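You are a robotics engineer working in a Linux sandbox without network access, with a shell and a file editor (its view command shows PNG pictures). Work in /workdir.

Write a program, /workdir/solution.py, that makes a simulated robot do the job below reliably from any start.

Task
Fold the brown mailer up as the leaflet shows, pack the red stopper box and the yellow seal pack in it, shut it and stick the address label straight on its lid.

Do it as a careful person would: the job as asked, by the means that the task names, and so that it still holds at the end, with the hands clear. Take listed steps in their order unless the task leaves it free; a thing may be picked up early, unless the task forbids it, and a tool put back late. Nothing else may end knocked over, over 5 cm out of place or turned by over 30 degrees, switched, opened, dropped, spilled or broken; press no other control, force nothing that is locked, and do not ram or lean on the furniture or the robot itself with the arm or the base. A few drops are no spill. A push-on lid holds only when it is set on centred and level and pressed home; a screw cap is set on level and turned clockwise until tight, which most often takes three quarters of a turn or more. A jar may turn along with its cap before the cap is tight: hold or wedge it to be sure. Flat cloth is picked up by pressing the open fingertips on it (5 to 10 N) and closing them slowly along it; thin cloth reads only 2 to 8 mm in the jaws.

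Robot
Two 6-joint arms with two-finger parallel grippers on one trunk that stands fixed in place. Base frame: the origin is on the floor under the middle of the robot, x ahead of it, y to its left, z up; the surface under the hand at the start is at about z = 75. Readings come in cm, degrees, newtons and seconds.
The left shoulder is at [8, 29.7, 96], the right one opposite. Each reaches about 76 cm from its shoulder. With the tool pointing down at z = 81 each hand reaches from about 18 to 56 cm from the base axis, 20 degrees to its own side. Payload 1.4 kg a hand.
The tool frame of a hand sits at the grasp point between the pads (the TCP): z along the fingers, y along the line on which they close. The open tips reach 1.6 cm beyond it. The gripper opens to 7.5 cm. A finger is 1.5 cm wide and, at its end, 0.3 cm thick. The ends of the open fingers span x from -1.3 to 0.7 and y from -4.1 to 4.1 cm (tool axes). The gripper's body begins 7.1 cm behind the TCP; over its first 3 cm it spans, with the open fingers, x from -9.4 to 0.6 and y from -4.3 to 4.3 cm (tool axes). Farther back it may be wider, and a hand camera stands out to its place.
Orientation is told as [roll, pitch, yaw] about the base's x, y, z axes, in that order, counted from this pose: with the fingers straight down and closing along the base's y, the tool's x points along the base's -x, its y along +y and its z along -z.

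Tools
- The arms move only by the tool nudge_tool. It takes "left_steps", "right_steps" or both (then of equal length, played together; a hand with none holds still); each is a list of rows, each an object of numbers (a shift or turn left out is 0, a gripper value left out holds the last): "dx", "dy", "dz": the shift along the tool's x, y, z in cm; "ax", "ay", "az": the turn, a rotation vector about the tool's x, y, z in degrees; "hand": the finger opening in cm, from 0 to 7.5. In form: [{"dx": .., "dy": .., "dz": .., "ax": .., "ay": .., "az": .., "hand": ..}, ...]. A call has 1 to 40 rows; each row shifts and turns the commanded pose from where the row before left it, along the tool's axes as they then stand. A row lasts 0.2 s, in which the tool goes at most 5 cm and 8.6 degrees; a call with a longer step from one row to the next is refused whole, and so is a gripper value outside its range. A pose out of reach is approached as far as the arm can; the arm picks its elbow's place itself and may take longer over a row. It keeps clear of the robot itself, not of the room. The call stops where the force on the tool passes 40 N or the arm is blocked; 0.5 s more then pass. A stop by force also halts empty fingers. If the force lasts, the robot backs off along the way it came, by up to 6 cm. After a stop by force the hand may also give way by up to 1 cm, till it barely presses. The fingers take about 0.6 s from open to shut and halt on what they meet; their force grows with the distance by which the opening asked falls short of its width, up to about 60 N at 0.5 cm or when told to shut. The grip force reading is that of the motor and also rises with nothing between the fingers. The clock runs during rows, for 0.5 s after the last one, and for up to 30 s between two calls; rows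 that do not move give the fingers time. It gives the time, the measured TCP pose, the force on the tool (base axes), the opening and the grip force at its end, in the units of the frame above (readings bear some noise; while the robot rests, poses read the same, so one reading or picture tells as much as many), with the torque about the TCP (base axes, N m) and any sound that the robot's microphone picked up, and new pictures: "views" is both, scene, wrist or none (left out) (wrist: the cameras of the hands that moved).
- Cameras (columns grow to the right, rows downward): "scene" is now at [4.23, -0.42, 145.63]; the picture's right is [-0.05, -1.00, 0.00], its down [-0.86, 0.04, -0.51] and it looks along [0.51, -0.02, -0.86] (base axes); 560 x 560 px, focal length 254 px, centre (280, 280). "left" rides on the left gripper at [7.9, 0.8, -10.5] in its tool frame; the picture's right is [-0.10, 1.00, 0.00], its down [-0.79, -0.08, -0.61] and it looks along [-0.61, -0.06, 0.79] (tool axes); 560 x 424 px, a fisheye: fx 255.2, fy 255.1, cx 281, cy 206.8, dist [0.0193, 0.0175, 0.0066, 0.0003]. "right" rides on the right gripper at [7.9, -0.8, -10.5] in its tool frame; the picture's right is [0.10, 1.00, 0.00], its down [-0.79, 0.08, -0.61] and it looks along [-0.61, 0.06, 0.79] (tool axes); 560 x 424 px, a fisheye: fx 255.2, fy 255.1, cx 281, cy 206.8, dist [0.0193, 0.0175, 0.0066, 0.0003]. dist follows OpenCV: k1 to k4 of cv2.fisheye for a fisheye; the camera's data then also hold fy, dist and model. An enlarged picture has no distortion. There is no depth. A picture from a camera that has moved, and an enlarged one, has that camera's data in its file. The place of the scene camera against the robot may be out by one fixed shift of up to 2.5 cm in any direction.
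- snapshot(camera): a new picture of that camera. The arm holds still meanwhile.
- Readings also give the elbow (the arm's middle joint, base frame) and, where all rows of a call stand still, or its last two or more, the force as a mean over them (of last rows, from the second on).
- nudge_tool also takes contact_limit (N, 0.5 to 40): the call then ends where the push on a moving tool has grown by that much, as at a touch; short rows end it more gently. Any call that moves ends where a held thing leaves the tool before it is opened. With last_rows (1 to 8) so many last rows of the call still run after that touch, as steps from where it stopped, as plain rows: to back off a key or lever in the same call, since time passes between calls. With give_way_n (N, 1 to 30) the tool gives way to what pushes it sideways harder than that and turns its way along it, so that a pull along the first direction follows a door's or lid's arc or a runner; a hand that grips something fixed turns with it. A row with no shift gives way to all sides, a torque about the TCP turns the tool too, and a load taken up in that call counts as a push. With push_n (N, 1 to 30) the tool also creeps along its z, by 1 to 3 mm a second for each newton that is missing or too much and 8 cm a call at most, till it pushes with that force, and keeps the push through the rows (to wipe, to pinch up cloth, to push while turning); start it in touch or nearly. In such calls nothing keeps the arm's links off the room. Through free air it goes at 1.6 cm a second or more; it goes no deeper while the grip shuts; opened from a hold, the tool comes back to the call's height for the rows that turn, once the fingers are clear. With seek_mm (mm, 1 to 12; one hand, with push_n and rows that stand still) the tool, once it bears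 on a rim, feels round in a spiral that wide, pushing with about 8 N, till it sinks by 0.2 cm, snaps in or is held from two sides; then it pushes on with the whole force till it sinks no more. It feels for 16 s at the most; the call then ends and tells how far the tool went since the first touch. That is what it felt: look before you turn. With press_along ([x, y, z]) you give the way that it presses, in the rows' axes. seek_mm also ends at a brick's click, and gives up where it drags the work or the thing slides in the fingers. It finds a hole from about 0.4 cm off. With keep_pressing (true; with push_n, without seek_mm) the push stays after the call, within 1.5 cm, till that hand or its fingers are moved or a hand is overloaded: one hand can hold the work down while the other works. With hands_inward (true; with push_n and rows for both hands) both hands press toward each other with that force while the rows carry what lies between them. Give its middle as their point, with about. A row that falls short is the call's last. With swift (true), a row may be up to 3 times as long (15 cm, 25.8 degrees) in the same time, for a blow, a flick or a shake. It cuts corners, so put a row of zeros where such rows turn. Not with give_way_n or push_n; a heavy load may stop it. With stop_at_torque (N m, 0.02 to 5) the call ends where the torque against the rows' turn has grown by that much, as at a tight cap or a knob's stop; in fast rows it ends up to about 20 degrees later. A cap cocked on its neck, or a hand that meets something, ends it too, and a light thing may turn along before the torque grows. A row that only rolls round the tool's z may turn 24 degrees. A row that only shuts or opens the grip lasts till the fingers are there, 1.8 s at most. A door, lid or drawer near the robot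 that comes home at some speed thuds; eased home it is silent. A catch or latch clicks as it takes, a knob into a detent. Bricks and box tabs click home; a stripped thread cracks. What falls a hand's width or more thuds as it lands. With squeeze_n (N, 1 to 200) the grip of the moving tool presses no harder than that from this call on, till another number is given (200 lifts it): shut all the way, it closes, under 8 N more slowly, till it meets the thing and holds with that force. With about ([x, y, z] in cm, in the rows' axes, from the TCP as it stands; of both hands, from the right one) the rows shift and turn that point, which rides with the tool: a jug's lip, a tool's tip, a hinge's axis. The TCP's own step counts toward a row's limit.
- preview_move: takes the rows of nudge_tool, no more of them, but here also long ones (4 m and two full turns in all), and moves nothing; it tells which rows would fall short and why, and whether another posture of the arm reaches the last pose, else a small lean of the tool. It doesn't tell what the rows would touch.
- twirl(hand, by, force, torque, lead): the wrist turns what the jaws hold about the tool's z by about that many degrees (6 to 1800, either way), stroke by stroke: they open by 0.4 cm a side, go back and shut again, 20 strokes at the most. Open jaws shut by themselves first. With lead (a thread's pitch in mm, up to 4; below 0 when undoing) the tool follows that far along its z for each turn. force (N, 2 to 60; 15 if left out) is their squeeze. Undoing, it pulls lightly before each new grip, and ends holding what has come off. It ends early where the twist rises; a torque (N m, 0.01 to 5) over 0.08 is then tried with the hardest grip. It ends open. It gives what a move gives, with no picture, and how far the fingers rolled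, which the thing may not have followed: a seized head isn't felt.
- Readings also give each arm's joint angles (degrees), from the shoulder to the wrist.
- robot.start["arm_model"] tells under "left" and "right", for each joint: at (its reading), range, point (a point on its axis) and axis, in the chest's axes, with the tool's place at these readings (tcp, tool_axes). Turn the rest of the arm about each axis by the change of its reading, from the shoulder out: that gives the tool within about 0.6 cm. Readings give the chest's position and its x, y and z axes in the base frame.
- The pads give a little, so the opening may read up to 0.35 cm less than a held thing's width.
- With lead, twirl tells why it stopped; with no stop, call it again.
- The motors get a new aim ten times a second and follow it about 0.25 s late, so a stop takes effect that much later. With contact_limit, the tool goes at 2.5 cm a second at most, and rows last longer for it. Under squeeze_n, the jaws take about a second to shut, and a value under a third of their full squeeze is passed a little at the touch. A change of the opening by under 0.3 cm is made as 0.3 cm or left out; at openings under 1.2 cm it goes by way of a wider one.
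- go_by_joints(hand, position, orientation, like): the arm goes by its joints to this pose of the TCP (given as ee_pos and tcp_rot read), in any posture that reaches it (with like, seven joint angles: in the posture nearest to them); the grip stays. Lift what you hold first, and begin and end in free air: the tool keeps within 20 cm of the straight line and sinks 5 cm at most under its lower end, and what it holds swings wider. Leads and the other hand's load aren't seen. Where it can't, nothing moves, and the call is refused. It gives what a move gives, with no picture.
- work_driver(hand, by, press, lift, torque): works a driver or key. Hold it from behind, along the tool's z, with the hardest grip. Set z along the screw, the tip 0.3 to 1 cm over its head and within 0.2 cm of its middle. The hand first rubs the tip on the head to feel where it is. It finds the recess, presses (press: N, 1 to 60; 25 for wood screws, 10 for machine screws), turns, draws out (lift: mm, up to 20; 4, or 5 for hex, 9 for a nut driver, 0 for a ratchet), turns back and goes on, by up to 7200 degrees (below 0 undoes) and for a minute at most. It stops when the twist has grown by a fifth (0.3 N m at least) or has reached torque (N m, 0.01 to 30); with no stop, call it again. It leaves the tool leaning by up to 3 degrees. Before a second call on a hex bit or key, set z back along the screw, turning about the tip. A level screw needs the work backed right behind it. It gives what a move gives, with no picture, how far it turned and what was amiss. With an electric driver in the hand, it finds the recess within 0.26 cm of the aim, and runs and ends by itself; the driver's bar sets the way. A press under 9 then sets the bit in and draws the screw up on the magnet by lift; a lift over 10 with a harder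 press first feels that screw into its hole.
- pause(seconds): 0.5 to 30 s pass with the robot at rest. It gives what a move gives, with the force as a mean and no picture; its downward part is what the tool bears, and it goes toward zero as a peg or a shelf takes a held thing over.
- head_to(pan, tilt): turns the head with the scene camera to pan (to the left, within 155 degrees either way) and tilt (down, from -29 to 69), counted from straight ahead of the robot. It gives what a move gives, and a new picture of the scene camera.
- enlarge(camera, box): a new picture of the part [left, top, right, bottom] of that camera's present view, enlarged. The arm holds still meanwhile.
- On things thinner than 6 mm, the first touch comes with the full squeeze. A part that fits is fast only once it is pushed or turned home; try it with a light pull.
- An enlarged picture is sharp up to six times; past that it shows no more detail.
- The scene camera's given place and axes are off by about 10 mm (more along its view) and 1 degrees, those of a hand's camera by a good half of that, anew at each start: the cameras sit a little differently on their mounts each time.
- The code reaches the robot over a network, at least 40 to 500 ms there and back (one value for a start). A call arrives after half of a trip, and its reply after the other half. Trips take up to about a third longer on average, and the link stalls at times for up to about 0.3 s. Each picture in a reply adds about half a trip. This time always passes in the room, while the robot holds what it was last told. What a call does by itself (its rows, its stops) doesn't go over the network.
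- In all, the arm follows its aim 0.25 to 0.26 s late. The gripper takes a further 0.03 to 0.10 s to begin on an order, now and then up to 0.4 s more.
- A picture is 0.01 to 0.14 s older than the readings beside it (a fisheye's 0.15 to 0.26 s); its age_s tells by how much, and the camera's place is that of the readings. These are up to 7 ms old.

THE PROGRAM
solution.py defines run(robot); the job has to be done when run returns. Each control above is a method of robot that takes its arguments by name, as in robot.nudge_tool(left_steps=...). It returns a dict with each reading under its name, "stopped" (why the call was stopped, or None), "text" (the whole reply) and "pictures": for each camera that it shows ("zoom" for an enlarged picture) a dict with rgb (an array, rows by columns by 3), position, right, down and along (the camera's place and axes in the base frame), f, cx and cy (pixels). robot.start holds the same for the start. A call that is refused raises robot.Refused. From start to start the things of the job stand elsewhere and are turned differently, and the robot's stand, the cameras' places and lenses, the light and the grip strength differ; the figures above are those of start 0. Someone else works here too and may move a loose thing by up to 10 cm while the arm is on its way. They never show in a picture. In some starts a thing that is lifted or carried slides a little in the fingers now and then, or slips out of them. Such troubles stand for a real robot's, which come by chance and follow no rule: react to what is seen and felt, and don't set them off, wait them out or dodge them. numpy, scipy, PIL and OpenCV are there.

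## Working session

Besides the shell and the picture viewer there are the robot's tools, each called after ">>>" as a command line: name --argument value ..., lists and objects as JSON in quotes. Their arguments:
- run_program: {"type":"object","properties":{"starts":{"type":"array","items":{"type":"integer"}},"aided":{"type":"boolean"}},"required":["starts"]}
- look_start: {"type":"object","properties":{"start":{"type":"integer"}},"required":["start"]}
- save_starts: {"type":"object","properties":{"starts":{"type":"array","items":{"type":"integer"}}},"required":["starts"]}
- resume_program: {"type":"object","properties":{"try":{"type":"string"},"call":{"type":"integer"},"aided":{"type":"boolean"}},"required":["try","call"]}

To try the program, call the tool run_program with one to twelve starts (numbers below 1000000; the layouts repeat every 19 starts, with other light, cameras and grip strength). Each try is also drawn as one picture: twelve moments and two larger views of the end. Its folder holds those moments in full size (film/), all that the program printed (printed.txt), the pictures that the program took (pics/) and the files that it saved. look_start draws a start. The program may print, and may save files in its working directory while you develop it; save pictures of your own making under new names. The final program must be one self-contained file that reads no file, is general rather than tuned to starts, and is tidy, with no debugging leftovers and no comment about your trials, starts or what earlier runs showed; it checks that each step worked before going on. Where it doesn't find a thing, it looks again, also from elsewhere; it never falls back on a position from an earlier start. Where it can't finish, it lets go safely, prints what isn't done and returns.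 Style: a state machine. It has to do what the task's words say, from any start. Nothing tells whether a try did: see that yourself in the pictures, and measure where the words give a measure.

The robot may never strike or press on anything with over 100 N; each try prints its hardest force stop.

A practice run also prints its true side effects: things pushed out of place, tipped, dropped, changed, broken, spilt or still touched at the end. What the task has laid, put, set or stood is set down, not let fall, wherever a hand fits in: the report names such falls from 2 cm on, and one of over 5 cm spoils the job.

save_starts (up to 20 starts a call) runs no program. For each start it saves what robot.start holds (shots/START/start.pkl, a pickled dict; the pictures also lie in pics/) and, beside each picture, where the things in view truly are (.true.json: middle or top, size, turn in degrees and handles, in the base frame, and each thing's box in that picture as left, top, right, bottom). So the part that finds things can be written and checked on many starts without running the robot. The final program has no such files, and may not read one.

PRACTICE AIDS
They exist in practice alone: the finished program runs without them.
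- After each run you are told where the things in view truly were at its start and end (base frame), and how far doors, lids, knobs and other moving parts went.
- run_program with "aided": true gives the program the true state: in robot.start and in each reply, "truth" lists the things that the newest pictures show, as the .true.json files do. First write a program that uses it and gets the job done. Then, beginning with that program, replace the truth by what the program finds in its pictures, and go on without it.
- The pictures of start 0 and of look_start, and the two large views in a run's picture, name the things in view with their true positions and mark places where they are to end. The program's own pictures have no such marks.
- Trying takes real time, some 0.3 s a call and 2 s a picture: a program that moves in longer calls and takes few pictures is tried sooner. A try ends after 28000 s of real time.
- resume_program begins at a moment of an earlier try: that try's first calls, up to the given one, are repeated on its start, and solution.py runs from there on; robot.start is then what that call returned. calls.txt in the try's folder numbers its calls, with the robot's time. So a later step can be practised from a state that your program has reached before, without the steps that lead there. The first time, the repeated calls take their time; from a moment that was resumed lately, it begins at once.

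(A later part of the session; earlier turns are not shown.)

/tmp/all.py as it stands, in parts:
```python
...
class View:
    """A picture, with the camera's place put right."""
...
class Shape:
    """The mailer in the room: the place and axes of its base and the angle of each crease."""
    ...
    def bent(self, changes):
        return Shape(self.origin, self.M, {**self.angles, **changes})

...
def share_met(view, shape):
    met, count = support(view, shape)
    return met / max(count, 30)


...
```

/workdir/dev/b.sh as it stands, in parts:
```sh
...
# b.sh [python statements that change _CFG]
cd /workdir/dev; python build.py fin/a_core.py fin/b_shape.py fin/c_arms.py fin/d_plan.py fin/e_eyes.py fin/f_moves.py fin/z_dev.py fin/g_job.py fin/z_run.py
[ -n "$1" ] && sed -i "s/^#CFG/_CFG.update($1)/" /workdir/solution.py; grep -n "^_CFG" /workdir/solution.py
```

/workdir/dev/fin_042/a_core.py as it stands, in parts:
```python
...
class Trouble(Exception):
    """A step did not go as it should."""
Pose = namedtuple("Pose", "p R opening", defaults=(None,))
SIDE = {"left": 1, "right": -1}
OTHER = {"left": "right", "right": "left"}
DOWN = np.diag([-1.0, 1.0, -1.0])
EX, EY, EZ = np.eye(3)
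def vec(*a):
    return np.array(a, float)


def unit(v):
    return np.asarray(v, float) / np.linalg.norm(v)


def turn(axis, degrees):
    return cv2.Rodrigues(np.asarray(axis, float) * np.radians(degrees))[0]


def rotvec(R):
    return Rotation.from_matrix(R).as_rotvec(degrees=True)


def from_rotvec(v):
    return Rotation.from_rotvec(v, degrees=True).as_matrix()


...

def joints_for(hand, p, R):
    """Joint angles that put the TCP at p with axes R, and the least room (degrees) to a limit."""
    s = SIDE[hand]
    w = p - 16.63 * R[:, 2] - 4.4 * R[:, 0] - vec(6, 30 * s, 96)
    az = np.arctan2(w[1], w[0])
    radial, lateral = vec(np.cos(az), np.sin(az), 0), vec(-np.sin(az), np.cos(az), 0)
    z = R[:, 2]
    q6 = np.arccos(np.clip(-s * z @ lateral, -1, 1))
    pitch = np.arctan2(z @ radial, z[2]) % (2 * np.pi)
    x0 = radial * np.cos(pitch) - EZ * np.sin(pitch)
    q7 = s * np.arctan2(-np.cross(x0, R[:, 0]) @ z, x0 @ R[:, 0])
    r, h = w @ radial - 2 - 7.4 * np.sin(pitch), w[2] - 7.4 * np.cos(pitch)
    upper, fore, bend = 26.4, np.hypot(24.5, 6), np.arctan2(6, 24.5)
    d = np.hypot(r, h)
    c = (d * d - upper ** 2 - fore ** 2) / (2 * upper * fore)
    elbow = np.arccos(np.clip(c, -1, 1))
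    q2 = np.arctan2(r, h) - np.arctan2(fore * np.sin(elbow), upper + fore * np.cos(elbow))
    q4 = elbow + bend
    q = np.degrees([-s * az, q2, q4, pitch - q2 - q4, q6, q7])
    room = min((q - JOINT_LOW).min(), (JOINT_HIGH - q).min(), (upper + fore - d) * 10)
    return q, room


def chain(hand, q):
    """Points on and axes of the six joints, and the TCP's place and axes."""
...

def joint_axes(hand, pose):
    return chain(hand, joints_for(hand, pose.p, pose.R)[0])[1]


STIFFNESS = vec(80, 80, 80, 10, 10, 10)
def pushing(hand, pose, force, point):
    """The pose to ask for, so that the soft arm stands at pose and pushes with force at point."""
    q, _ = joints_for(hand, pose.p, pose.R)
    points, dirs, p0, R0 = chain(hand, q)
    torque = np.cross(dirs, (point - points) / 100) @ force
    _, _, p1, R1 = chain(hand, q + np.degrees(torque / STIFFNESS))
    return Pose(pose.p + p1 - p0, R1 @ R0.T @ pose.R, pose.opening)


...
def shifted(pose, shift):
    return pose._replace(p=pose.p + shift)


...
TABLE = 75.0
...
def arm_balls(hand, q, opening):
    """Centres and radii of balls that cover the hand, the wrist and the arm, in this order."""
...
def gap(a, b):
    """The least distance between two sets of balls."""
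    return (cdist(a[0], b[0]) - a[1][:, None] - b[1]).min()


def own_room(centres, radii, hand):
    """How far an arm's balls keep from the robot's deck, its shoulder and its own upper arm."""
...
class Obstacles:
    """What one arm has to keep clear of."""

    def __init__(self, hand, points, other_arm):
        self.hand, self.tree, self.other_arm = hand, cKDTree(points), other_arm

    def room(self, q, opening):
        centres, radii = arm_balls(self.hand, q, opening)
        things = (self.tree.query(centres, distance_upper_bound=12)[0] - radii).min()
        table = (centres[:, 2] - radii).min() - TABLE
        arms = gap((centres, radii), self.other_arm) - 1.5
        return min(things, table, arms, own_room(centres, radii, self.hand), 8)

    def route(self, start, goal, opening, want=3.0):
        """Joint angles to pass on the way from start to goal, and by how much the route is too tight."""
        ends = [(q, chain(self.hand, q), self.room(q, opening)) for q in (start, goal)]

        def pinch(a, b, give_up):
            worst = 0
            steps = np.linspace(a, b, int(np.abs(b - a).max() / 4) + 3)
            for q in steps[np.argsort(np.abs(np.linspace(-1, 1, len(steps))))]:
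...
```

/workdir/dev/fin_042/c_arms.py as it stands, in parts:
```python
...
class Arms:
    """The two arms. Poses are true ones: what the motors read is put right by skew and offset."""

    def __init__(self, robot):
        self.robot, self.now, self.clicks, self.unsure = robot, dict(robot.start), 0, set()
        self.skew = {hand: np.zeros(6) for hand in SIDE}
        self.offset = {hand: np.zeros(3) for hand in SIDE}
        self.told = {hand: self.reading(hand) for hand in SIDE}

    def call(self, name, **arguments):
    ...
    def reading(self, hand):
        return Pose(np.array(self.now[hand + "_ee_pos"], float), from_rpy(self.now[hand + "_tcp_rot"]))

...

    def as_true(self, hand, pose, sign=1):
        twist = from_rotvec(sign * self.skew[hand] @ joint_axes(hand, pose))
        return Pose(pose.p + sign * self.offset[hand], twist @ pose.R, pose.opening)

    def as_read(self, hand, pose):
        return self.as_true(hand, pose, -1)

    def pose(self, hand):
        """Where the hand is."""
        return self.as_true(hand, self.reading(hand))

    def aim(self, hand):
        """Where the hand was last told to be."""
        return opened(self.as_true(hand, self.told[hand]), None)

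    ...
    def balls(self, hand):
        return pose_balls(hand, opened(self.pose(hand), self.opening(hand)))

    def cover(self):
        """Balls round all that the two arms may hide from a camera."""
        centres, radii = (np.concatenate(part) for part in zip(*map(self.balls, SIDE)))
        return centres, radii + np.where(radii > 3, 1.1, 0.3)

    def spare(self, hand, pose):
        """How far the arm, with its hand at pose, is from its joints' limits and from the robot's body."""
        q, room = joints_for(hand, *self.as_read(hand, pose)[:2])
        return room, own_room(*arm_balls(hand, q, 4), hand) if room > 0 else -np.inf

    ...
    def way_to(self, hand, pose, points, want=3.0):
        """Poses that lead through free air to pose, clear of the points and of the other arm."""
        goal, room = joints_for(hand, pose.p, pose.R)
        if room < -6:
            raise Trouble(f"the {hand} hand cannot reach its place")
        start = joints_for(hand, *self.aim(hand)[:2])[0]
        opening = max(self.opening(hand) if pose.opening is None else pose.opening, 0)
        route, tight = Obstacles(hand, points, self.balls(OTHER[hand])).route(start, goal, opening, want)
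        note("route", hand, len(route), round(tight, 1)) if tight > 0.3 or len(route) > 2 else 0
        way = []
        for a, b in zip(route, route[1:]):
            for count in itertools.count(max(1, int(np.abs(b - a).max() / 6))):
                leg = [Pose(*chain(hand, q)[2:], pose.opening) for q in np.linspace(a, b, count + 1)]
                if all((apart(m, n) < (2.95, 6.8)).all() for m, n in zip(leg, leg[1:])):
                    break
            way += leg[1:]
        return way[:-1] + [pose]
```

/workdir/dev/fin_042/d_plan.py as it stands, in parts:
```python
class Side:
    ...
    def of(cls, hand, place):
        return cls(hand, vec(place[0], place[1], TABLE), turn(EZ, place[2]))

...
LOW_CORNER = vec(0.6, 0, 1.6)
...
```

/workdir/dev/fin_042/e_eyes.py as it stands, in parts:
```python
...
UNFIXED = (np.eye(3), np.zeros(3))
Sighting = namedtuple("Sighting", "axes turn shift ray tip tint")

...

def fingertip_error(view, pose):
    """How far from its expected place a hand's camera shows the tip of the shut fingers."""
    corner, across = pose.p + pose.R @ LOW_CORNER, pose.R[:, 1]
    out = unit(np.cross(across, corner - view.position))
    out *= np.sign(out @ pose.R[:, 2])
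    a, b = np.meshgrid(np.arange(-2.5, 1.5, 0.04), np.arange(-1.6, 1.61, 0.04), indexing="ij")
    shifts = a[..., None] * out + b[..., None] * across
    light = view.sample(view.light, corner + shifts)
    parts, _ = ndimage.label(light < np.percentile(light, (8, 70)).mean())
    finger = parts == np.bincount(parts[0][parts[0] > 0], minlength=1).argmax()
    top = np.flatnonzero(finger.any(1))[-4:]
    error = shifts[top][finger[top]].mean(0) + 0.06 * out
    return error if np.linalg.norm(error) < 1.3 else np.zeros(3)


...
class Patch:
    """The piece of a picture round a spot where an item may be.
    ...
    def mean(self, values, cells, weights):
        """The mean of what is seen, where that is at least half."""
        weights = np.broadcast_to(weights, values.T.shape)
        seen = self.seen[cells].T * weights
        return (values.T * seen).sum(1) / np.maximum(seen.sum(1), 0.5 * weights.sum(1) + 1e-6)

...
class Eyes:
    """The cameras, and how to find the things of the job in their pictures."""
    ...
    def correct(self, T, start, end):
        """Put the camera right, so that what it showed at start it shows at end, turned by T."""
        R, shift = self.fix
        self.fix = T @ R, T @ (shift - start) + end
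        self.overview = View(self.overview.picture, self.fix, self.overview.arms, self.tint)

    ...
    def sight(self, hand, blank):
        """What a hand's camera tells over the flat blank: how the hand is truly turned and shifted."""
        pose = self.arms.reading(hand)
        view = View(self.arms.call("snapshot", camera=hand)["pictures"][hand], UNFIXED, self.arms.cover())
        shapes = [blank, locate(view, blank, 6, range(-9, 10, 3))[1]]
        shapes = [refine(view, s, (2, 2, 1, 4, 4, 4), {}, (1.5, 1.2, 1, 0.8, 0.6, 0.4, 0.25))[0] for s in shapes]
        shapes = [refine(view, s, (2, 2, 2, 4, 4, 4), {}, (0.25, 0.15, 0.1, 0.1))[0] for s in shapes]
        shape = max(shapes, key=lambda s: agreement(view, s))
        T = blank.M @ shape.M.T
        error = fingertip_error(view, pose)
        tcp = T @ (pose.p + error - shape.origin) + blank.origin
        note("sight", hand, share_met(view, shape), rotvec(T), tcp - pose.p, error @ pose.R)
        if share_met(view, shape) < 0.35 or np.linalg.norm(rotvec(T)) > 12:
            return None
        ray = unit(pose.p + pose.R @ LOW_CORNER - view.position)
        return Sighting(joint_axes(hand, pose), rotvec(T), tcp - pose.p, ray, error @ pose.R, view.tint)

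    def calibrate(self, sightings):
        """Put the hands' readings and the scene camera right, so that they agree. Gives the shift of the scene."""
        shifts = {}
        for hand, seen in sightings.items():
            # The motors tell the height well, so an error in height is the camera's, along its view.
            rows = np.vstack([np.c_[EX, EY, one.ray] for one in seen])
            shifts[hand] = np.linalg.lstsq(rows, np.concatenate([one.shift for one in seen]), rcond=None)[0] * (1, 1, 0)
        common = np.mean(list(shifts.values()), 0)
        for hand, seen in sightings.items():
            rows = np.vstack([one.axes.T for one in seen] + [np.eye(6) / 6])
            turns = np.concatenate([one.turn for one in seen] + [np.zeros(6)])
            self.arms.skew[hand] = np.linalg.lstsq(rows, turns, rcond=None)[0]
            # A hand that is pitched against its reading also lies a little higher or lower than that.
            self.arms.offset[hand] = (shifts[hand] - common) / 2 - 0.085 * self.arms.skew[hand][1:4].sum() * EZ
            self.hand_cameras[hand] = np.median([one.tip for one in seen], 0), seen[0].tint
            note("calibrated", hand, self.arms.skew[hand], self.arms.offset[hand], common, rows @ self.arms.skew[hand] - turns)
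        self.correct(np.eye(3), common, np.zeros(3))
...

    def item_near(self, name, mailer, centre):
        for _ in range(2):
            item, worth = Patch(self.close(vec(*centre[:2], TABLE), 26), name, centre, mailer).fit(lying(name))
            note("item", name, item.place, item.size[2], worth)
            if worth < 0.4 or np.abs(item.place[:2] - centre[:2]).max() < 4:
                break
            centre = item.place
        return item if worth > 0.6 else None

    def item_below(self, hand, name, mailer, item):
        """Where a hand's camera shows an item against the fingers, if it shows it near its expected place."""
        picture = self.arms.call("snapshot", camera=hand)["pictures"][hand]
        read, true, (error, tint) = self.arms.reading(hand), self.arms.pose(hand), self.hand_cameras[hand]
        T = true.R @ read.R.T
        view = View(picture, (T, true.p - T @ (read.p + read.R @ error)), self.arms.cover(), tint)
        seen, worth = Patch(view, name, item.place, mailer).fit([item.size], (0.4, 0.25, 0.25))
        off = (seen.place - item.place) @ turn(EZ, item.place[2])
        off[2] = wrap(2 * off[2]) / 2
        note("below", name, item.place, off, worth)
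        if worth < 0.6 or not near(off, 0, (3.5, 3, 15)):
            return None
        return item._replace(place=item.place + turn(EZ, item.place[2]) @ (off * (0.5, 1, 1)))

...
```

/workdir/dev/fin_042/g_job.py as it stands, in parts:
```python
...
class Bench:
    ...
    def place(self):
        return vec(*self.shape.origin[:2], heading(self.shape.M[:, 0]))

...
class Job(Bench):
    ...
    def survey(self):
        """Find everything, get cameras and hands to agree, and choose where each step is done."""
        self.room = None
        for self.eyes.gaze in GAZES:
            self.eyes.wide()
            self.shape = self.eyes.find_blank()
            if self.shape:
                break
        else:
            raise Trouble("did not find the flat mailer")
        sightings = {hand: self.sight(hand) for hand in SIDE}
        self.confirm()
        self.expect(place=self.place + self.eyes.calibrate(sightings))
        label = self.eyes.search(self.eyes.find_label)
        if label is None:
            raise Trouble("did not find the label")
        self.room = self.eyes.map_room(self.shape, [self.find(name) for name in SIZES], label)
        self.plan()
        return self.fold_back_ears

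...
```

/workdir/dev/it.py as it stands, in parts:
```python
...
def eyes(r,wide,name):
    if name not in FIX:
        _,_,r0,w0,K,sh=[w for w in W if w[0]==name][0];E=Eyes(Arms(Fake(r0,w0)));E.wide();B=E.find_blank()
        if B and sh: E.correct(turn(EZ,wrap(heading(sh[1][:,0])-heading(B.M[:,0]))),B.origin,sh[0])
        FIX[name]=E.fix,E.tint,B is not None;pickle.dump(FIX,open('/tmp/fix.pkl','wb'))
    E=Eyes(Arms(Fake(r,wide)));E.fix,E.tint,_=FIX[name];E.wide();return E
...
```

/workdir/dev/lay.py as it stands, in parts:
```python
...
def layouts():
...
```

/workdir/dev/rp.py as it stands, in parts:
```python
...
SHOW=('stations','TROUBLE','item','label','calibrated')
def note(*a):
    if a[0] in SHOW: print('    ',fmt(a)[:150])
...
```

```bash
cd /workdir/dev; cat fin/d_plan.py; sed -n 1,60p fin/b_shape.py; cat rp.py
```

```text
class Side:
    """The mailer's axes as one hand sees them: u toward the lid, w toward that hand's side, and z up."""

    def __init__(self, hand, origin, M):
        self.hand, self.sign, self.origin, self.M = hand, SIDE[hand], origin, M

    @classmethod
    def of(cls, hand, place):
        return cls(hand, vec(place[0], place[1], TABLE), turn(EZ, place[2]))

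    def along(self, u, w, z):
        return self.M @ vec(u, self.sign * w, z)

    def at(self, u, w, z):
        return self.origin + self.along(u, w, z)

    def local(self, p):
        return (p - self.origin) @ self.M * vec(1, self.sign, 1)

    def tool(self, yaw=0, out=0, back=0, swing=0):
        """Tool axes: turned by yaw, with the hand leaning out to its side and back toward the robot."""
        s = self.sign
        return self.M @ turn(EX, -s * out) @ turn(EY, -back) @ turn(EX, -s * swing) @ turn(EZ, -s * yaw) @ DOWN

    def finger(self, which, opening):
        """A fingertip in tool axes: -1 is the inner or near finger, 1 the outer or far one, 0 the middle."""
        return TIP + vec(0, self.sign * which * opening / 2, 0)

    def tip(self, spot, lean, opening=0, finger=0, force=None):
        """The pose that has a fingertip at spot and, if a force is given, pushes there with it."""
        point, R = self.at(*spot), self.tool(*lean)
        pose = Pose(point - R @ self.finger(finger, opening), R, opening)
        return pose if force is None else pushing(self.hand, pose, self.along(*force), point)


def put(points, place):
    """Points given in the mailer's axes, in the room."""
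    return points @ turn(EZ, place[2]).T + vec(place[0], place[1], TABLE)


def carried(pose, start, goal):
    """The pose of a hand that holds the mailer, once that has gone from one place to another."""
    return shifted(swung(pose, vec(*start[:2], 0), turn(EZ, goal[2] - start[2])), vec(*(goal - start)[:2], 0))


def between(start, goal):
    count = max(np.linalg.norm((goal - start)[:2]) / 2.5, abs(goal[2] - start[2]) / 6)
    return np.linspace(start, goal, int(count) + 2)


def card_points(angles):
    """Points all over the mailer, in its own axes."""
    placed = placements(np.zeros(3), np.eye(3), angles)
    return np.vstack([FILLED[name] @ R.T + t for name, (R, t) in placed.items()])


def near(place, goal, slack):
    return (np.abs(place - goal) < slack).all()


def sweep(card, places):
    """Points all over the room that the mailer passes on its way through the places."""
    return np.vstack([put(card, place) for a, b in zip(places, places[1:]) for place in between(a, b)])


Need = namedtuple("Need", "hand poses other", defaults=((),))
STATIONS = np.array(list(itertools.product(range(28, 51), range(-10, 19), (0, 5, -5, 10, -10))), float)
ROOMY, TIGHT = (6, 0.3), (3, -0.5)  # to spare: degrees to a joint's limit, cm to the robot's body
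ARM_GAP, CLEAR_OF_BODY = 0.5, 1.2


class Room:
    """The table's outline, and points on the things that must stay where they are."""

    def __init__(self, arms, outline, fixed):
        self.arms, self.outline, self.fixed, self.tree = arms, np.float32(outline), fixed, cKDTree(fixed)

    def inside(self, p):
        """How far a point lies within the table's edge."""
        return cv2.pointPolygonTest(self.outline, (float(p[0]), float(p[1])), True)

    def clearance(self, centres, radii=0.0):
        return (self.tree.query(centres, distance_upper_bound=10)[0] - radii).min()

    def takes(self, card, place, margin=2.0):
        """Whether the mailer lies firmly on the table there, clear of the other things."""
        return self.inside(put(vec(3, 0, 0), place)) > 6 and self.clearance(put(card, place)) > margin

    def admits(self, hand, pose, margin=1.0, spare=(4, 0)):
        return all(np.greater(self.arms.spare(hand, pose), spare)) and self.clearance(*pose_balls(hand, pose)) > margin

    def allows(self, needs, spare=(4, 0)):
        """Whether each hand can take its poses while the other one stands at the last of its own."""
        checks = [[(hand, pose) for pose in poses] + [(OTHER[hand], pose) for pose in other] for hand, poses, other in needs]
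        return (all(joints_for(hand, pose.p, pose.R)[1] > spare[0] - 2 for hand, pose in itertools.chain(*checks))
                and all(self.admits(hand, pose, 1, spare) for hand, pose in itertools.chain(*checks))
                and all(gap(pose_balls(hand, pose), pose_balls(OTHER[hand], other[-1])) > ARM_GAP
                        for hand, poses, other in needs if other for pose in poses))

    def choose(self, ways, needs, place):
        """The first of the ways to do a step whose needs are met at place; one with room to spare if there is any."""
        return next((way for spare in (ROOMY, TIGHT) for way in ways if self.allows(needs(*way, place), spare)), None)

    def station(self, wish, card, needs, ways=((),)):
        """The place nearest the wish where the mailer has room and the needs of one of the ways are met."""
        nearest = STATIONS[np.argsort(np.linalg.norm((STATIONS - wish) * (1, 1, 0.5), axis=1), kind="stable")]
        for spare, count in ((ROOMY, 150), (TIGHT, 1200)):
            for place in nearest[:count]:
                if self.takes(card, place, 1.5) and any(self.allows(needs(*way, place), spare) for way in ways):
                    return place
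        raise Trouble("found no room to work on the mailer")

    def path(self, card, start, goal, hand, grip):
        """Places through which the hand, gripping the mailer at start, brings it to goal past the fixed things."""
        middle, best = (start + goal) / 2, (-np.inf, None)
        for shift in sorted(itertools.product(range(-8, 9, 2), range(-8, 9, 2), (0,)), key=np.linalg.norm):
            via = middle + shift
            room = self.clearance(sweep(card, [start, via, goal])) if self.admits(hand, carried(grip, start, via)) else -1
            best = max(best, (room, [via, goal]), key=lambda choice: choice[0])
            if room > min(1.4, self.clearance(put(card, start)) - 0.1):
                break
        return best[1]


FLAT = card_points({})[::3]
LOW_CORNER = vec(0.6, 0, 1.6)
NOTCHES = {"wing": (13.75, 11.2, 0.3, 0.95), "back": (6.9, 15.6, 0.7, 0.7),
           "front": (-6.9, 15.6, -0.7, 0.7), "tuck": (25.3, 8.7, 0.57, 0.82)}
FACING = (("back", "front"), ("tuck", "front"), ("wing", "front"), ("wing", "wing"))
PEG_PAIRS = list(dict.fromkeys(((a, s), (b, -s)) for pair in FACING for a, b in (pair, pair[::-1]) for s in (1, -1)))


def peg_spot(peg, place, out=0.0):
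    """Where a fingertip stands in a notch of the flat blank's outline, or that far out of it."""
    (u, v, du, dv), s = NOTCHES[peg[0]], peg[1]
    return put(vec(u + du * out, s * (v + dv * out), 0), place)


def peg_pose(hand, spot):
    """The shut hand with its tip on spot, leaning away from its shoulder no more than its reach needs."""
    away = spot - vec(6, 30 * SIDE[hand], spot[2])
    lean = np.interp(np.linalg.norm(away), (22, 30, 44, 70), (-10, 0, 0, 57))
    R = turn(EZ, heading(away)) @ turn(EY, -lean) @ DOWN
    return Pose(spot - R @ LOW_CORNER, R, 0)


def pegs_fit(room, pair, place, out=0.0):
    poses = {}
    for hand, peg in zip(SIDE, pair):
        spot = peg_spot(peg, place, out)
        poses[hand] = peg_pose(hand, spot)
        if room.inside(spot) < 2 or poses[hand].R[2, 2] > -0.72 or not room.admits(hand, poses[hand], 1.5, (7, 0)):
            return False
    return gap(*(pose_balls(*item) for item in poses.items())) > 3.5 and room.takes(FLAT, place, 1.2 if out else 2)


def shoves(room, start, goal):
    """Strokes (a pair of notches and a place) that bring the flat blank from start to goal."""
    def reached(place, pair, target):
        """How far toward target one stroke gets."""
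        last = None
        if pegs_fit(room, pair, place, 2.5):
            for step in between(place, target)[1:]:
                if not pegs_fit(room, pair, step):
                    break
                last = step
        return last

    def finish(place):
        return next(([(pair, goal)] for pair in PEG_PAIRS if np.array_equal(reached(place, pair, goal), goal)), None)

    chance, tree, found = np.random.default_rng(0), [(start, [])], finish(start)
    for attempt in range(1500):
        if found and (len(found) < 3 or attempt > 600):
            break
        place, strokes = min((tree[i] for i in chance.integers(len(tree), size=2)),
                             key=lambda node: abs(node[0][2] - goal[2]) + 35 * len(node[1]))
        pair = PEG_PAIRS[chance.integers(len(PEG_PAIRS))]
        target = vec(chance.uniform(28, 48), chance.uniform(-10, 16), chance.uniform(place[2], goal[2]) + chance.normal(0, 15))
        end = reached(place, pair, target)
        if end is not None and (not found or len(strokes) + 2 < len(found)):
            tree.append((end, strokes + [(pair, end)]))
            last = finish(end)
            found = tree[-1][1] + last if last else found
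    if not found:
        raise Trouble("found no way to square up the blank")
    return found


SIZES = {"yellow seal pack": (9.5, 5.2, 1.8), "red stopper box": (7.5, 5.6, 2.8)}
LABEL = (8.5, 6.0, 0.0)
FEEDER = (12.0, 12.0, 7.5)
Item = namedtuple("Item", "place size")
Grasp = namedtuple("Grasp", "lean back askew roll end")
GRASPS = sorted(itertools.starmap(Grasp, itertools.product(
    (30, 24, 38, 12, 0, -12, 45, 52), (0, 1, 2, 3), (0, 12, -12, 17, -17, 22, -22), (0, 10, -10), (0, 180))),
    key=lambda g: abs(g.lean - 30) / 10 + abs(g.askew) / 8 + abs(g.roll) / 4 + g.back ** 2 / 2.5)
PACKING = [g for g in GRASPS if 22 < g.lean < 42 and g.back == g.roll == 0 and abs(g.askew) < 15]


def corners(size, base=0.0):
    """The corners of a block about the middle of its underside."""
    return np.array(list(itertools.product((-0.5, 0.5), (-0.5, 0.5), (0, 1)))) * size + EZ * base


def item_points(item):
    return block_points(item.place, item.place[2], item.size)


def taking(grasp, place):
    """The open hand round an item that lies at place."""
    M = turn(EZ, place[2] + grasp.end)
    R = M @ turn(EZ, grasp.askew) @ turn(EY, -grasp.lean) @ turn(EX, grasp.roll) @ DOWN
    tip = put(EZ * (0.8 + 3.3 * abs(np.sin(np.radians(grasp.roll)))), place) - grasp.back * M[:, 0]
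    return Pose(tip - R @ TIP, R, 7.5)


def setting(grasp, place, height=0.0):
    """The shut hand that has the item, squared by the jaws, at place and that high over the table."""
    pose = taking(grasp._replace(askew=0, roll=0, end=0), place)
    return opened(shifted(pose, EZ * (height + 3.3 * abs(np.sin(np.radians(grasp.roll))))), 0)


def straddles(pose, item):
    """Whether the open fingers lie on both sides of the item, and cover enough of each."""
    length, width, height = item.size
    grid = np.mgrid[-length / 2:length / 2:0.25, 0:1, 0.1:height:0.25].reshape(3, -1).T
    for s in (1, -1):
        x, y, z = ((put(grid + EY * s * width / 2, item.place) - pose.p) @ pose.R).T
        covered = (z < 1.6) & (x < 0.6) & (x > z - 2.2)
        if covered.sum() < 20 or np.abs(y[covered]).max() > 3.45:
            return False
    return True


def find_grasp(room, item, points, choices, hands=("left",), doubt=-2.5):
    """The first hand and grasp that take the item without meeting any of the points.

    Where the arm would come near the robot's body, though less near than doubt, the robot is asked.
    """
    tree = cKDTree(points[points[:, 2] > TABLE + 0.7])
    for joints, hand, grasp in itertools.product((5, 2.5), hands, choices):
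        pose = taking(grasp, item.place)
        if not (all(room.admits(hand, p, 0.5, (joints, doubt)) for p in (pose, shifted(pose, 4 * EZ)))
                and straddles(pose, item)):
            continue
        centres, radii = pose_balls(hand, pose)
        if (tree.query(centres)[0] - radii).min() > -0.1:
            body = room.arms.spare(hand, pose)[1]
            if body > CLEAR_OF_BODY or room.arms.may_descend(hand, pose):
                return hand, grasp
            doubt = min(body + 0.2, CLEAR_OF_BODY)
    return None


def spare_places(room, item, hand, grasp, busy, points):
    """Places off the busy points where the item can be set down and later taken for packing, roomy and near ones first."""
    tree, here = cKDTree(busy[:, :2]), item.place[:2]
    spots = sorted(itertools.product(np.arange(25, 68, 1.5), np.arange(14, 50, 1.5)),
                   key=lambda spot: np.linalg.norm(spot - here))
    for margin, spot in itertools.product((4, 2.5, 1.2), spots):
        if room.inside(spot) < 3 + margin / 2 or tree.query(spot)[0] < margin + 2.5:
            continue
        for yaw in heading(spot - vec(6, 30)) + vec(0, 20, -20, 40, -40):
            there = Item(vec(*spot, yaw), item.size)
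            rim = item_points(there)
            if (tree.query(rim[:, :2])[0].min() > margin and room.clearance(rim) > 3
                    and all(room.admits(hand, setting(grasp, there.place, z), 1, (6, CLEAR_OF_BODY)) for z in (0, 6))
                    and find_grasp(room, there, points, PACKING[:1], doubt=CLEAR_OF_BODY)):
                yield there
                break


def spare_place(room, item, other, choice, busy, box):
    """A spare place for the item, if possible one that leaves another for the other item."""
    def leaves_room(there):
        taken = item_points(there)
        return any(spare_places(room, other, "left", PACKING[0], np.vstack([busy, taken]), np.vstack([box, taken])))

    taken = item_points(other)
    places = spare_places(room, item, *choice, np.vstack([busy, taken]), np.vstack([box, taken]))
    first = next(places, None)
    return first and next(filter(leaves_room, itertools.chain([first], itertools.islice(places, 40))), first)
NAMES = list(PANELS)
CHAINS = {"base": []}
for _name in NAMES[1:]:
    CHAINS[_name] = CHAINS[PANELS[_name][0]] + [_name]


def panel_map(scale=10):
    """Which panel lies at each place of the flat blank."""
    labels = np.full((80 * scale, 80 * scale), -1, np.int8)
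    for i, name in enumerate(NAMES):
        cv2.fillPoly(labels, [np.round((PANELS[name][3][:, 1::-1] + 40) * scale).astype(np.int32)], i)
    return labels


def rim_samples(step=0.6):
    """Points along the panels' outlines: the panel, the place, and the directions along and out of the rim."""
    rows = []
    for i, name in enumerate(NAMES):
        outline = PANELS[name][3]
        for a, b in zip(outline, np.roll(outline, -1, 0)):
            along = unit(b - a)
            out = np.cross(along, EZ) * np.sign(np.cross(along, EZ) @ (a - outline.mean(0)))
            count = max(1, round(np.linalg.norm(b - a) / step))
            rows += [np.r_[i, a + (b - a) * (k + 0.5) / count, along, out] for k in range(count)]
    rows = np.array(rows)
    return rows[:, 0].astype(int), rows[:, 1:4], rows[:, 4:7], rows[:, 7:]


PANEL_MAP = panel_map()
RIM = rim_samples()


class View:
    """A picture, with the camera's place put right."""

    def __init__(self, picture, fix, arms=None, tint=None):
        R, shift = fix
        self.picture, self.arms = picture, arms
        self.position = R @ np.array(picture["position"]) + shift
        self.axes = R @ np.column_stack([picture["right"], picture["down"], picture["along"]])
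        self.f, self.centre = picture["f"], vec(picture["cx"] - 0.5, picture["cy"] - 0.5)
        self.logs = np.log(cv2.GaussianBlur(picture["rgb"].astype(np.float32), (0, 0), 0.8) + 6)
        self.light, hues = self.logs.mean(2), -np.diff(self.logs)
        self.tint = self.tint_of(hues) if tint is None else tint
        self.hues = hues - self.tint[0]
        self.brown = self.hues.sum(2) / self.tint[1]

    def tint_of(self, hues):
        """The hue of the gray table, and how much warmer the card is."""
        hues = self.sample(hues, ground((25, -25), (65, 32), 0.5)).reshape(-1, 2)
        warm = hues.sum(1)
        card = warm > np.percentile(warm, 10) + 0.35
        gray = np.median(hues[~card], 0)
        return gray, np.median(warm[card]) - gray.sum() if card.any() else 0.55

    def scale(self, point):
        """Pixels to the cm at a point."""
        return self.f / ((point - self.position) @ self.axes[:, 2])

    def project(self, points):
# replay a logged run's survey offline: python rp.py RUN...
import sys,pickle,time,traceback;sys.path.insert(0,'/workdir/dev')
from build import source
_src=source(['fin/%s.py'%f for f in 'a_core b_shape c_arms d_plan e_eyes f_moves g_job'.split()]);open('/tmp/all.py','w').write(_src);exec(compile(_src,'/tmp/all.py','exec'))
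def fmt(a): return ' '.join('%.2f'%x if isinstance(x,(float,np.floating)) else str(np.round(x,1).tolist()).replace(' ','') if isinstance(x,np.ndarray) else str(x) for x in a)
SHOW=('stations','TROUBLE','item','label','calibrated')
def note(*a):
    if a[0] in SHOW: print('    ',fmt(a)[:150])
class Replay:
    class Refused(Exception): pass
    def __init__(s,L,i=0): s.L=L;s.i=i;s.start=dict(L[max(i-1,0)][2])
    def __getattr__(s,name):
        def call(**k):
            if name in('nudge_tool','go_by_joints'):
                j=s.i
                while j<len(s.L) and s.L[j][0] in('nudge_tool','go_by_joints'): j+=1
                s.i=j;return {**s.L[j-1][2],'stopped':None}
            for j in range(s.i,len(s.L)):
                n,a,r=s.L[j]
                if n==name and (n!='enlarge' or abs(np.array(a['box'])-k['box']).max()<14) and (n=='enlarge' or a==k):
                    if j<s.i+3: s.i=j+1
                    return r
            if name=='enlarge':
                p=dict([r for n,a,r in s.L[:s.i] if n=='head_to'][-1]['pictures']['scene']);l,t,r,b=k['box'];q=560/(r-l);print('     (upscaled)')
                p.update(rgb=cv2.resize(p['rgb'][t:b,l:r],(560,560),interpolation=cv2.INTER_CUBIC),f=p['f']*q,cx=(p['cx']-l)*q,cy=(p['cy']-t)*q);return dict(pictures=dict(zoom=p))
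            return [r for n,a,r in s.L[:s.i] if n==name][-1]
        return call
def survey(run):
    L=pickle.load(open('/workdir/runs/%s/log.pkl'%run,'rb'));J=Job(Replay(L));J.park()
    try: J.survey()
    except Trouble as t: print('     TROUBLE',t)
    return J,L
if __name__=='__main__':
    ROOMS=pickle.load(open('/workdir/dev/rooms.pkl','rb'))
    for run in sys.argv[1:]:
        print(run);t=time.time();J,L=survey(run);print('     %.0fs'%(time.time()-t))
        if J.room: ROOMS[int(run.split('start')[1])%19]=(J.room.outline,J.room.fixed)
    pickle.dump(ROOMS,open('/workdir/dev/rooms.pkl','wb'))
```

```bash
cd /workdir/dev; python - <<'E'
import re
def sub(f,a,b,n=1):
    s=open('fin/'+f).read(); assert s.count(a)>=1,(f,a); assert n!=1 or s.count(a)==1,(f,a,s.count(a)); open('fin/'+f,'w').write(s.replace(a,b))
sub('a_core.py','''def joints_for(hand, p, R):
    """Joint angles that put the TCP at p with axes R, and the least room (degrees) to a limit."""''','''def joints_for(hand, p, R, skew=0):
    """Joint angles (less skew) that put the TCP at p with axes R, and the least room (degrees) to a limit."""''')
sub('a_core.py','q6, q7])\n','q6, q7]) - skew\n')
sub('a_core.py','''def joint_axes(hand, pose):
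    return chain(hand, joints_for(hand, pose.p, pose.R)[0])[1]
''','''def bent(hand, pose, turns):
    """Where the hand comes from pose if the arm's joints turn on by so many degrees."""
    q = joints_for(hand, pose.p, pose.R)[0]
    (p0, R0), (p1, R1) = chain(hand, q)[2:], chain(hand, q + turns)[2:]
    return Pose(pose.p + p1 - p0, R1 @ R0.T @ pose.R, pose.opening)
''')
sub('a_core.py','''    q, _ = joints_for(hand, pose.p, pose.R)
    points, dirs, p0, R0 = chain(hand, q)
    torque = np.cross(dirs, (point - points) / 100) @ force
    _, _, p1, R1 = chain(hand, q + np.degrees(torque / STIFFNESS))
    return Pose(pose.p + p1 - p0, R1 @ R0.T @ pose.R, pose.opening)
''','''    points, dirs = chain(hand, joints_for(hand, pose.p, pose.R)[0])[:2]
    return bent(hand, pose, np.degrees(np.cross(dirs, (point - points) / 100) @ force / STIFFNESS))
''')
sub('a_core.py','''    """What one arm has to keep clear of."""

    def __init__(self, hand, points, other_arm):
        self.hand, self.tree, self.other_arm = hand, cKDTree(points), other_arm

    def room(self, q, opening):
        centres, radii = arm_balls(self.hand, q, opening)
        things = (self.tree.query(centres, distance_upper_bound=12)[0] - radii).min()
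        table = (centres[:, 2] - radii).min() - TABLE
        arms = gap((centres, radii), self.other_arm) - 1.5
        return min(things, table, arms, own_room(centres, radii, self.hand), 8)
''','''    """What one arm has to keep clear of. Joint angles are those of the motors."""

    def __init__(self, arms, hand, points):
        self.hand, self.skew, self.offset = hand, arms.skew[hand], arms.offset[hand]
        self.tree, self.other_arm = cKDTree(points), arms.balls(OTHER[hand])

    def room(self, q, opening):
        centres, radii = arm_balls(self.hand, q + self.skew, opening)
        centres += self.offset
        things = (self.tree.query(centres, distance_upper_bound=12)[0] - radii).min()
        table = (centres[:, 2] - radii).min() - TABLE
        arms = gap((centres, radii), self.other_arm) - 1.5
        return min(things, table, arms, own_room(*arm_balls(self.hand, q, opening), self.hand), 8)
''')
sub('c_arms.py','''    """The two arms. Poses are true ones: what the motors read is put right by skew and offset."""''','''    """The two arms. Poses are true ones: what the motors read is put right by the joints' skew and an offset."""''')
sub('c_arms.py','''    def as_true(self, hand, pose, sign=1):
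        twist = from_rotvec(sign * self.skew[hand] @ joint_axes(hand, pose))
        return Pose(pose.p + sign * self.offset[hand], twist @ pose.R, pose.opening)

    def as_read(self, hand, pose):
        return self.as_true(hand, pose, -1)
''','''    def as_true(self, hand, pose):
        return shifted(bent(hand, pose, self.skew[hand]), self.offset[hand])

    def as_read(self, hand, pose):
        return bent(hand, shifted(pose, -self.offset[hand]), -self.skew[hand])

    def joints(self, hand, pose):
        """What the motors read with the hand at pose, and the least room to a limit."""
        return joints_for(hand, pose.p - self.offset[hand], pose.R, self.skew[hand])
''')
sub('c_arms.py','q, room = joints_for(hand, *self.as_read(hand, pose)[:2])','q, room = self.joints(hand, pose)')
sub('c_arms.py','''        goal, room = joints_for(hand, pose.p, pose.R)
        if room < -6:
            raise Trouble(f"the {hand} hand cannot reach its place")
        start = joints_for(hand, *self.aim(hand)[:2])[0]
''','''        (start, _), (goal, room) = self.joints(hand, self.aim(hand)), self.joints(hand, pose)
        if room < -6:
            raise Trouble(f"the {hand} hand cannot reach its place")
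''')
sub('c_arms.py','Obstacles(hand, points, self.balls(OTHER[hand])).route','Obstacles(self, hand, points).route')
sub('c_arms.py','            way += leg[1:]\n','            way += [self.as_true(hand, step) for step in leg[1:]]\n')
sub('d_plan.py','all(joints_for(hand, pose.p, pose.R)[1] > spare[0] - 2 for','all(self.arms.joints(hand, pose)[1] > spare[0] for')
sub('d_plan.py','chance.uniform(place[2], goal[2]) + chance.normal(0, 15))','chance.normal(place[2], 15))\n        target[2] += chance.random() * (goal[2] - place[2])')
sub('e_eyes.py','Sighting = namedtuple("Sighting", "axes turn shift ray tip tint")','''Sighting = namedtuple("Sighting", "pose camera turn seen tip tint")
Errors = namedtuple("Errors", "skew offset mount_turn mount_shift")
USUAL_ERRORS = Errors(vec(0.5, 0.2, 0.3, 3.5, 2, 2), vec(0.15, 0.15, 0.12), vec(0.35, 0.35, 0.35), vec(0.45, 0.3, 0.45))''')
s=open('fin/e_eyes.py').read()
a=s.index('        T = blank.M @ shape.M.T\n');b=s.index('    def item_near(')
s=s[:a]+'''        T = blank.M @ shape.M.T
        note("sight", hand, share_met(view, shape), rotvec(T), T @ (pose.p - shape.origin) + blank.origin - pose.p)
        if share_met(view, shape) < 0.35 or np.linalg.norm(rotvec(T)) > 12:
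            return None
        return Sighting(pose, view.position, T, T @ (view.position - shape.origin), fingertip_seen(view, pose), view.tint)

    def calibrate(self, sightings, blank):
        """Put the hands' readings and the cameras right, so that they agree. Gives the shift and turn of the scene."""
        def split(x):
            return {hand: Errors(*np.split(part, (6, 9, 12))) for hand, part in zip(SIDE, np.split(x[3:], 2))}

        def misfit(x):
            return np.concatenate([x[:3] / (1.5, 1.5, 0.7)] + [
                sighting_misfit(hand, errors, sightings[hand], blank.origin + (x[0], x[1], 0), turn(EZ, x[2]))
                for hand, errors in split(x).items()])

        x = least_squares(misfit, np.zeros(33), loss="soft_l1", f_scale=2, max_nfev=12).x
        for hand, errors in split(x).items():
            self.arms.skew[hand], self.arms.offset[hand] = errors.skew, errors.offset
            self.hand_cameras[hand] = errors, sightings[hand][0].tint
            note("calibrated", hand, *errors, x[:3], np.abs(misfit(x)).max())
        self.correct(turn(EZ, x[2]), blank.origin, blank.origin + (x[0], x[1], 0))
        return x[:3]

'''+s[b:]
a=s.index('        read, true, (error, tint) =');b=s.index('        seen, worth = Patch(view, name, item.place')
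s=s[:a]+'''        errors, tint = self.hand_cameras[hand]
        T, position = true_camera(hand, errors, self.arms.reading(hand), picture["position"])
        view = View(picture, (T, position - T @ picture["position"]), self.arms.cover(), tint)
'''+s[b:]
s=s.replace('''def fingertip_error(view, pose):
    """How far from its expected place a hand's camera shows the tip of the shut fingers."""''','''def fingertip_seen(view, pose):
    """The direction (tool axes) in which a hand's camera shows the tip of the shut fingers."""''')
s=s.replace('''    return error if np.linalg.norm(error) < 1.3 else np.zeros(3)
''','''    return unit(corner + error - view.position) @ pose.R if np.linalg.norm(error) < 1.3 else None


def true_camera(hand, errors, reading, position):
    """How a hand's camera, said to be at position, is truly turned against its data, and where it is."""
    p, R, _ = bent(hand, reading, errors.skew)
    return (R @ from_rotvec(errors.mount_turn) @ reading.R.T,
            p + errors.offset + R @ ((position - reading.p) @ reading.R + errors.mount_shift))


def sighting_misfit(hand, errors, sightings, origin, M):
    """How badly an arm's errors suit what is usual, and what its camera saw of a blank at origin, turned by M."""
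    # Skewed joints or not, the motors tell the place of a hand that points down in front of its shoulder.
    upright = Pose(vec(40, 30 * SIDE[hand], 85), DOWN)
    off = bent(hand, upright, errors.skew).p + errors.offset - upright.p + (0.1, 0, 0.2)
    misfits = [error / usual for error, usual in zip(errors._replace(offset=off), USUAL_ERRORS)]
    for one in sightings:
        T, position = true_camera(hand, errors, one.pose, one.camera)
        misfits += [(position - origin - M @ one.seen) / 0.2, rotvec(T.T @ M @ one.turn) / 0.35]
        if one.tip is not None:
            ray = LOW_CORNER - (one.camera - one.pose.p) @ one.pose.R - errors.mount_shift
            misfits.append(np.cross(ray @ from_rotvec(errors.mount_turn), one.tip) / 0.12)
    return np.concatenate(misfits)
''')
open('fin/e_eyes.py','w').write(s)
sub('g_job.py','self.eyes.calibrate(sightings))','self.eyes.calibrate(sightings, self.shape))')
E
grep -n "joint_axes\|fingertip_error" fin/*.py *.py | head
cat > /tmp/c4.py <<'E'
import sys;sys.argv=sys.argv[:1]
exec(open('/workdir/dev/rp.py').read().split("if __name__")[0])
from lay import layouts
LAY=layouts();SHOW=()
np.set_printoptions(precision=2,suppress=True,linewidth=200)
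C=pickle.load(open('/workdir/dev/cal.pkl','rb'))
rng=np.random.default_rng(0)
def cal(run,idx,d):
    m=LAY[int(run[-3:])%19]['brown mailer'];o=vec(*m['centre'][:2],75);M=turn(EZ,d[2])
    S={}
    for h in SIDE:
        S[h]=[]
        for e in [e for i,e in enumerate(C[run,h]) if e['share']>.35 and (idx is None or i in idx)]:
            p,R=e['pose'];seen=e['tcp']+e['T']@(e['cam']-p)-o
            tip=unit(LOW_CORNER+e['err']-(e['cam']-p)@R) if e['err'].any() else None
            S[h].append(Sighting(Pose(p,R),e['cam'],M@e['T'],M@seen,tip,None))
    L=pickle.load(open('/workdir/runs/%s/log.pkl'%run,'rb'))
    class R_: start=L[0][2];Refused=Exception
    A=Arms(R_);E=Eyes(A);E.correct=lambda *a:None
    t=time.time();x=E.calibrate(S,Shape(o+(d[0],d[1],0),np.eye(3),{}))
    return A,x+d,o,time.time()-t
for run in sorted({k[0] for k in C}):
    A0,x0,o,_=cal(run,None,np.zeros(3))
    for idx in ((0,1,2),):
        A1,x1,_,t=cal(run,idx,rng.normal(0,(1,1,.6)))
        print(run,'scene',x0,x1,'%.1fs'%t)
        for h in SIDE:
            D=[]
            for e in C[run,h]:
                a,b=[A.as_true(h,Pose(*e['pose'])) for A in (A0,A1)]
                la=(a.p-o-(x0[0],x0[1],0))@turn(EZ,x0[2]);lb=(b.p-o-(x1[0],x1[1],0))@turn(EZ,x1[2])
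                D.append(lb-la)
            D=np.array(D);print('   ',h,A0.skew[h].round(1),A1.skew[h].round(1),'mean',D.mean(0),'max',np.abs(D).max(0))
E
python /tmp/c4.py
```

```text
cal.py:19:        err=fingertip_error(view,pose)
044_start381 scene [-0.06 -0.02  0.16] [-0.33  0.02  0.75] 2.0s
    left [ 0.4  0.1  0.3  3.7  1.3 -0.5] [0.6 0.  0.  3.9 1.4 0.3] mean [ 0.22 -0.04 -0.09] max [0.37 0.25 0.15]
    right [-0.2 -0.  -0.1  1.1 -0.8  0.7] [-0.3 -0.   0.   1.  -1.   0.3] mean [ 0.19 -0.07  0.07] max [0.3  0.24 0.09]
044_start384 scene [-0.07  0.11  0.55] [-0.15  0.14  0.51] 2.3s
    left [-0.4 -0.  -0.  -6.4  0.4  0.8] [-0.4 -0.  -0.  -6.4  0.4  0.8] mean [0.07 0.05 0.06] max [0.08 0.06 0.07]
    right [-0.4  0.1  0.1  3.9 -0.8  1.8] [-0.4 -0.   0.   3.4 -1.1  2.5] mean [-0.07 -0.01  0.23] max [0.22 0.09 0.37]
044_start390 scene [-0.08  0.2  -0.07] [-0.2   0.28  0.07] 1.9s
    left [-0.6  0.   0.1 -1.2 -2.1  2.3] [-0.  -0.  -0.  -1.5 -1.6  3. ] mean [-0.05 -0.15  0.1 ] max [0.25 0.3  0.18]
    right [ 0.2  0.1  0.1  0.9  1.1 -3.6] [ 0.3 -0.   0.   0.9  1.  -3.6] mean [ 0.11 -0.08  0.01] max [0.11 0.1  0.03]
044_start391 scene [-0.02 -0.13  0.05] [ 0.01 -0.26  0.44] 2.2s
    left [ 0.1 -0.1  0.2  3.6  0.8  2.1] [ 0.  -0.   0.   3.2  0.7  2.5] mean [-0.1   0.11  0.04] max [0.27 0.24 0.11]
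    right [ 0.5 -0.1  0.  -0.   3.1  2.3] [-0.2 -0.   0.  -0.4  2.4  1.5] mean [0.08 0.06 0.1 ] max [0.22 0.23 0.18]
044_start392 scene [ 0.05  0.17 -0.56] [-0.16  0.22 -0.28] 2.3s
    left [-0.1  0.1  0.   3.4 -0.2  1.1] [0.2 0.  0.1 2.7 0.  1.9] mean [ 0.08 -0.09  0.01] max [0.26 0.25 0.13]
    right [-0.1 -0.  -0.2 -3.1  0.5  0.8] [-0.  -0.  -0.  -3.5  0.4  0.8] mean [ 0.11 -0.14  0.05] max [0.16 0.19 0.1 ]
```

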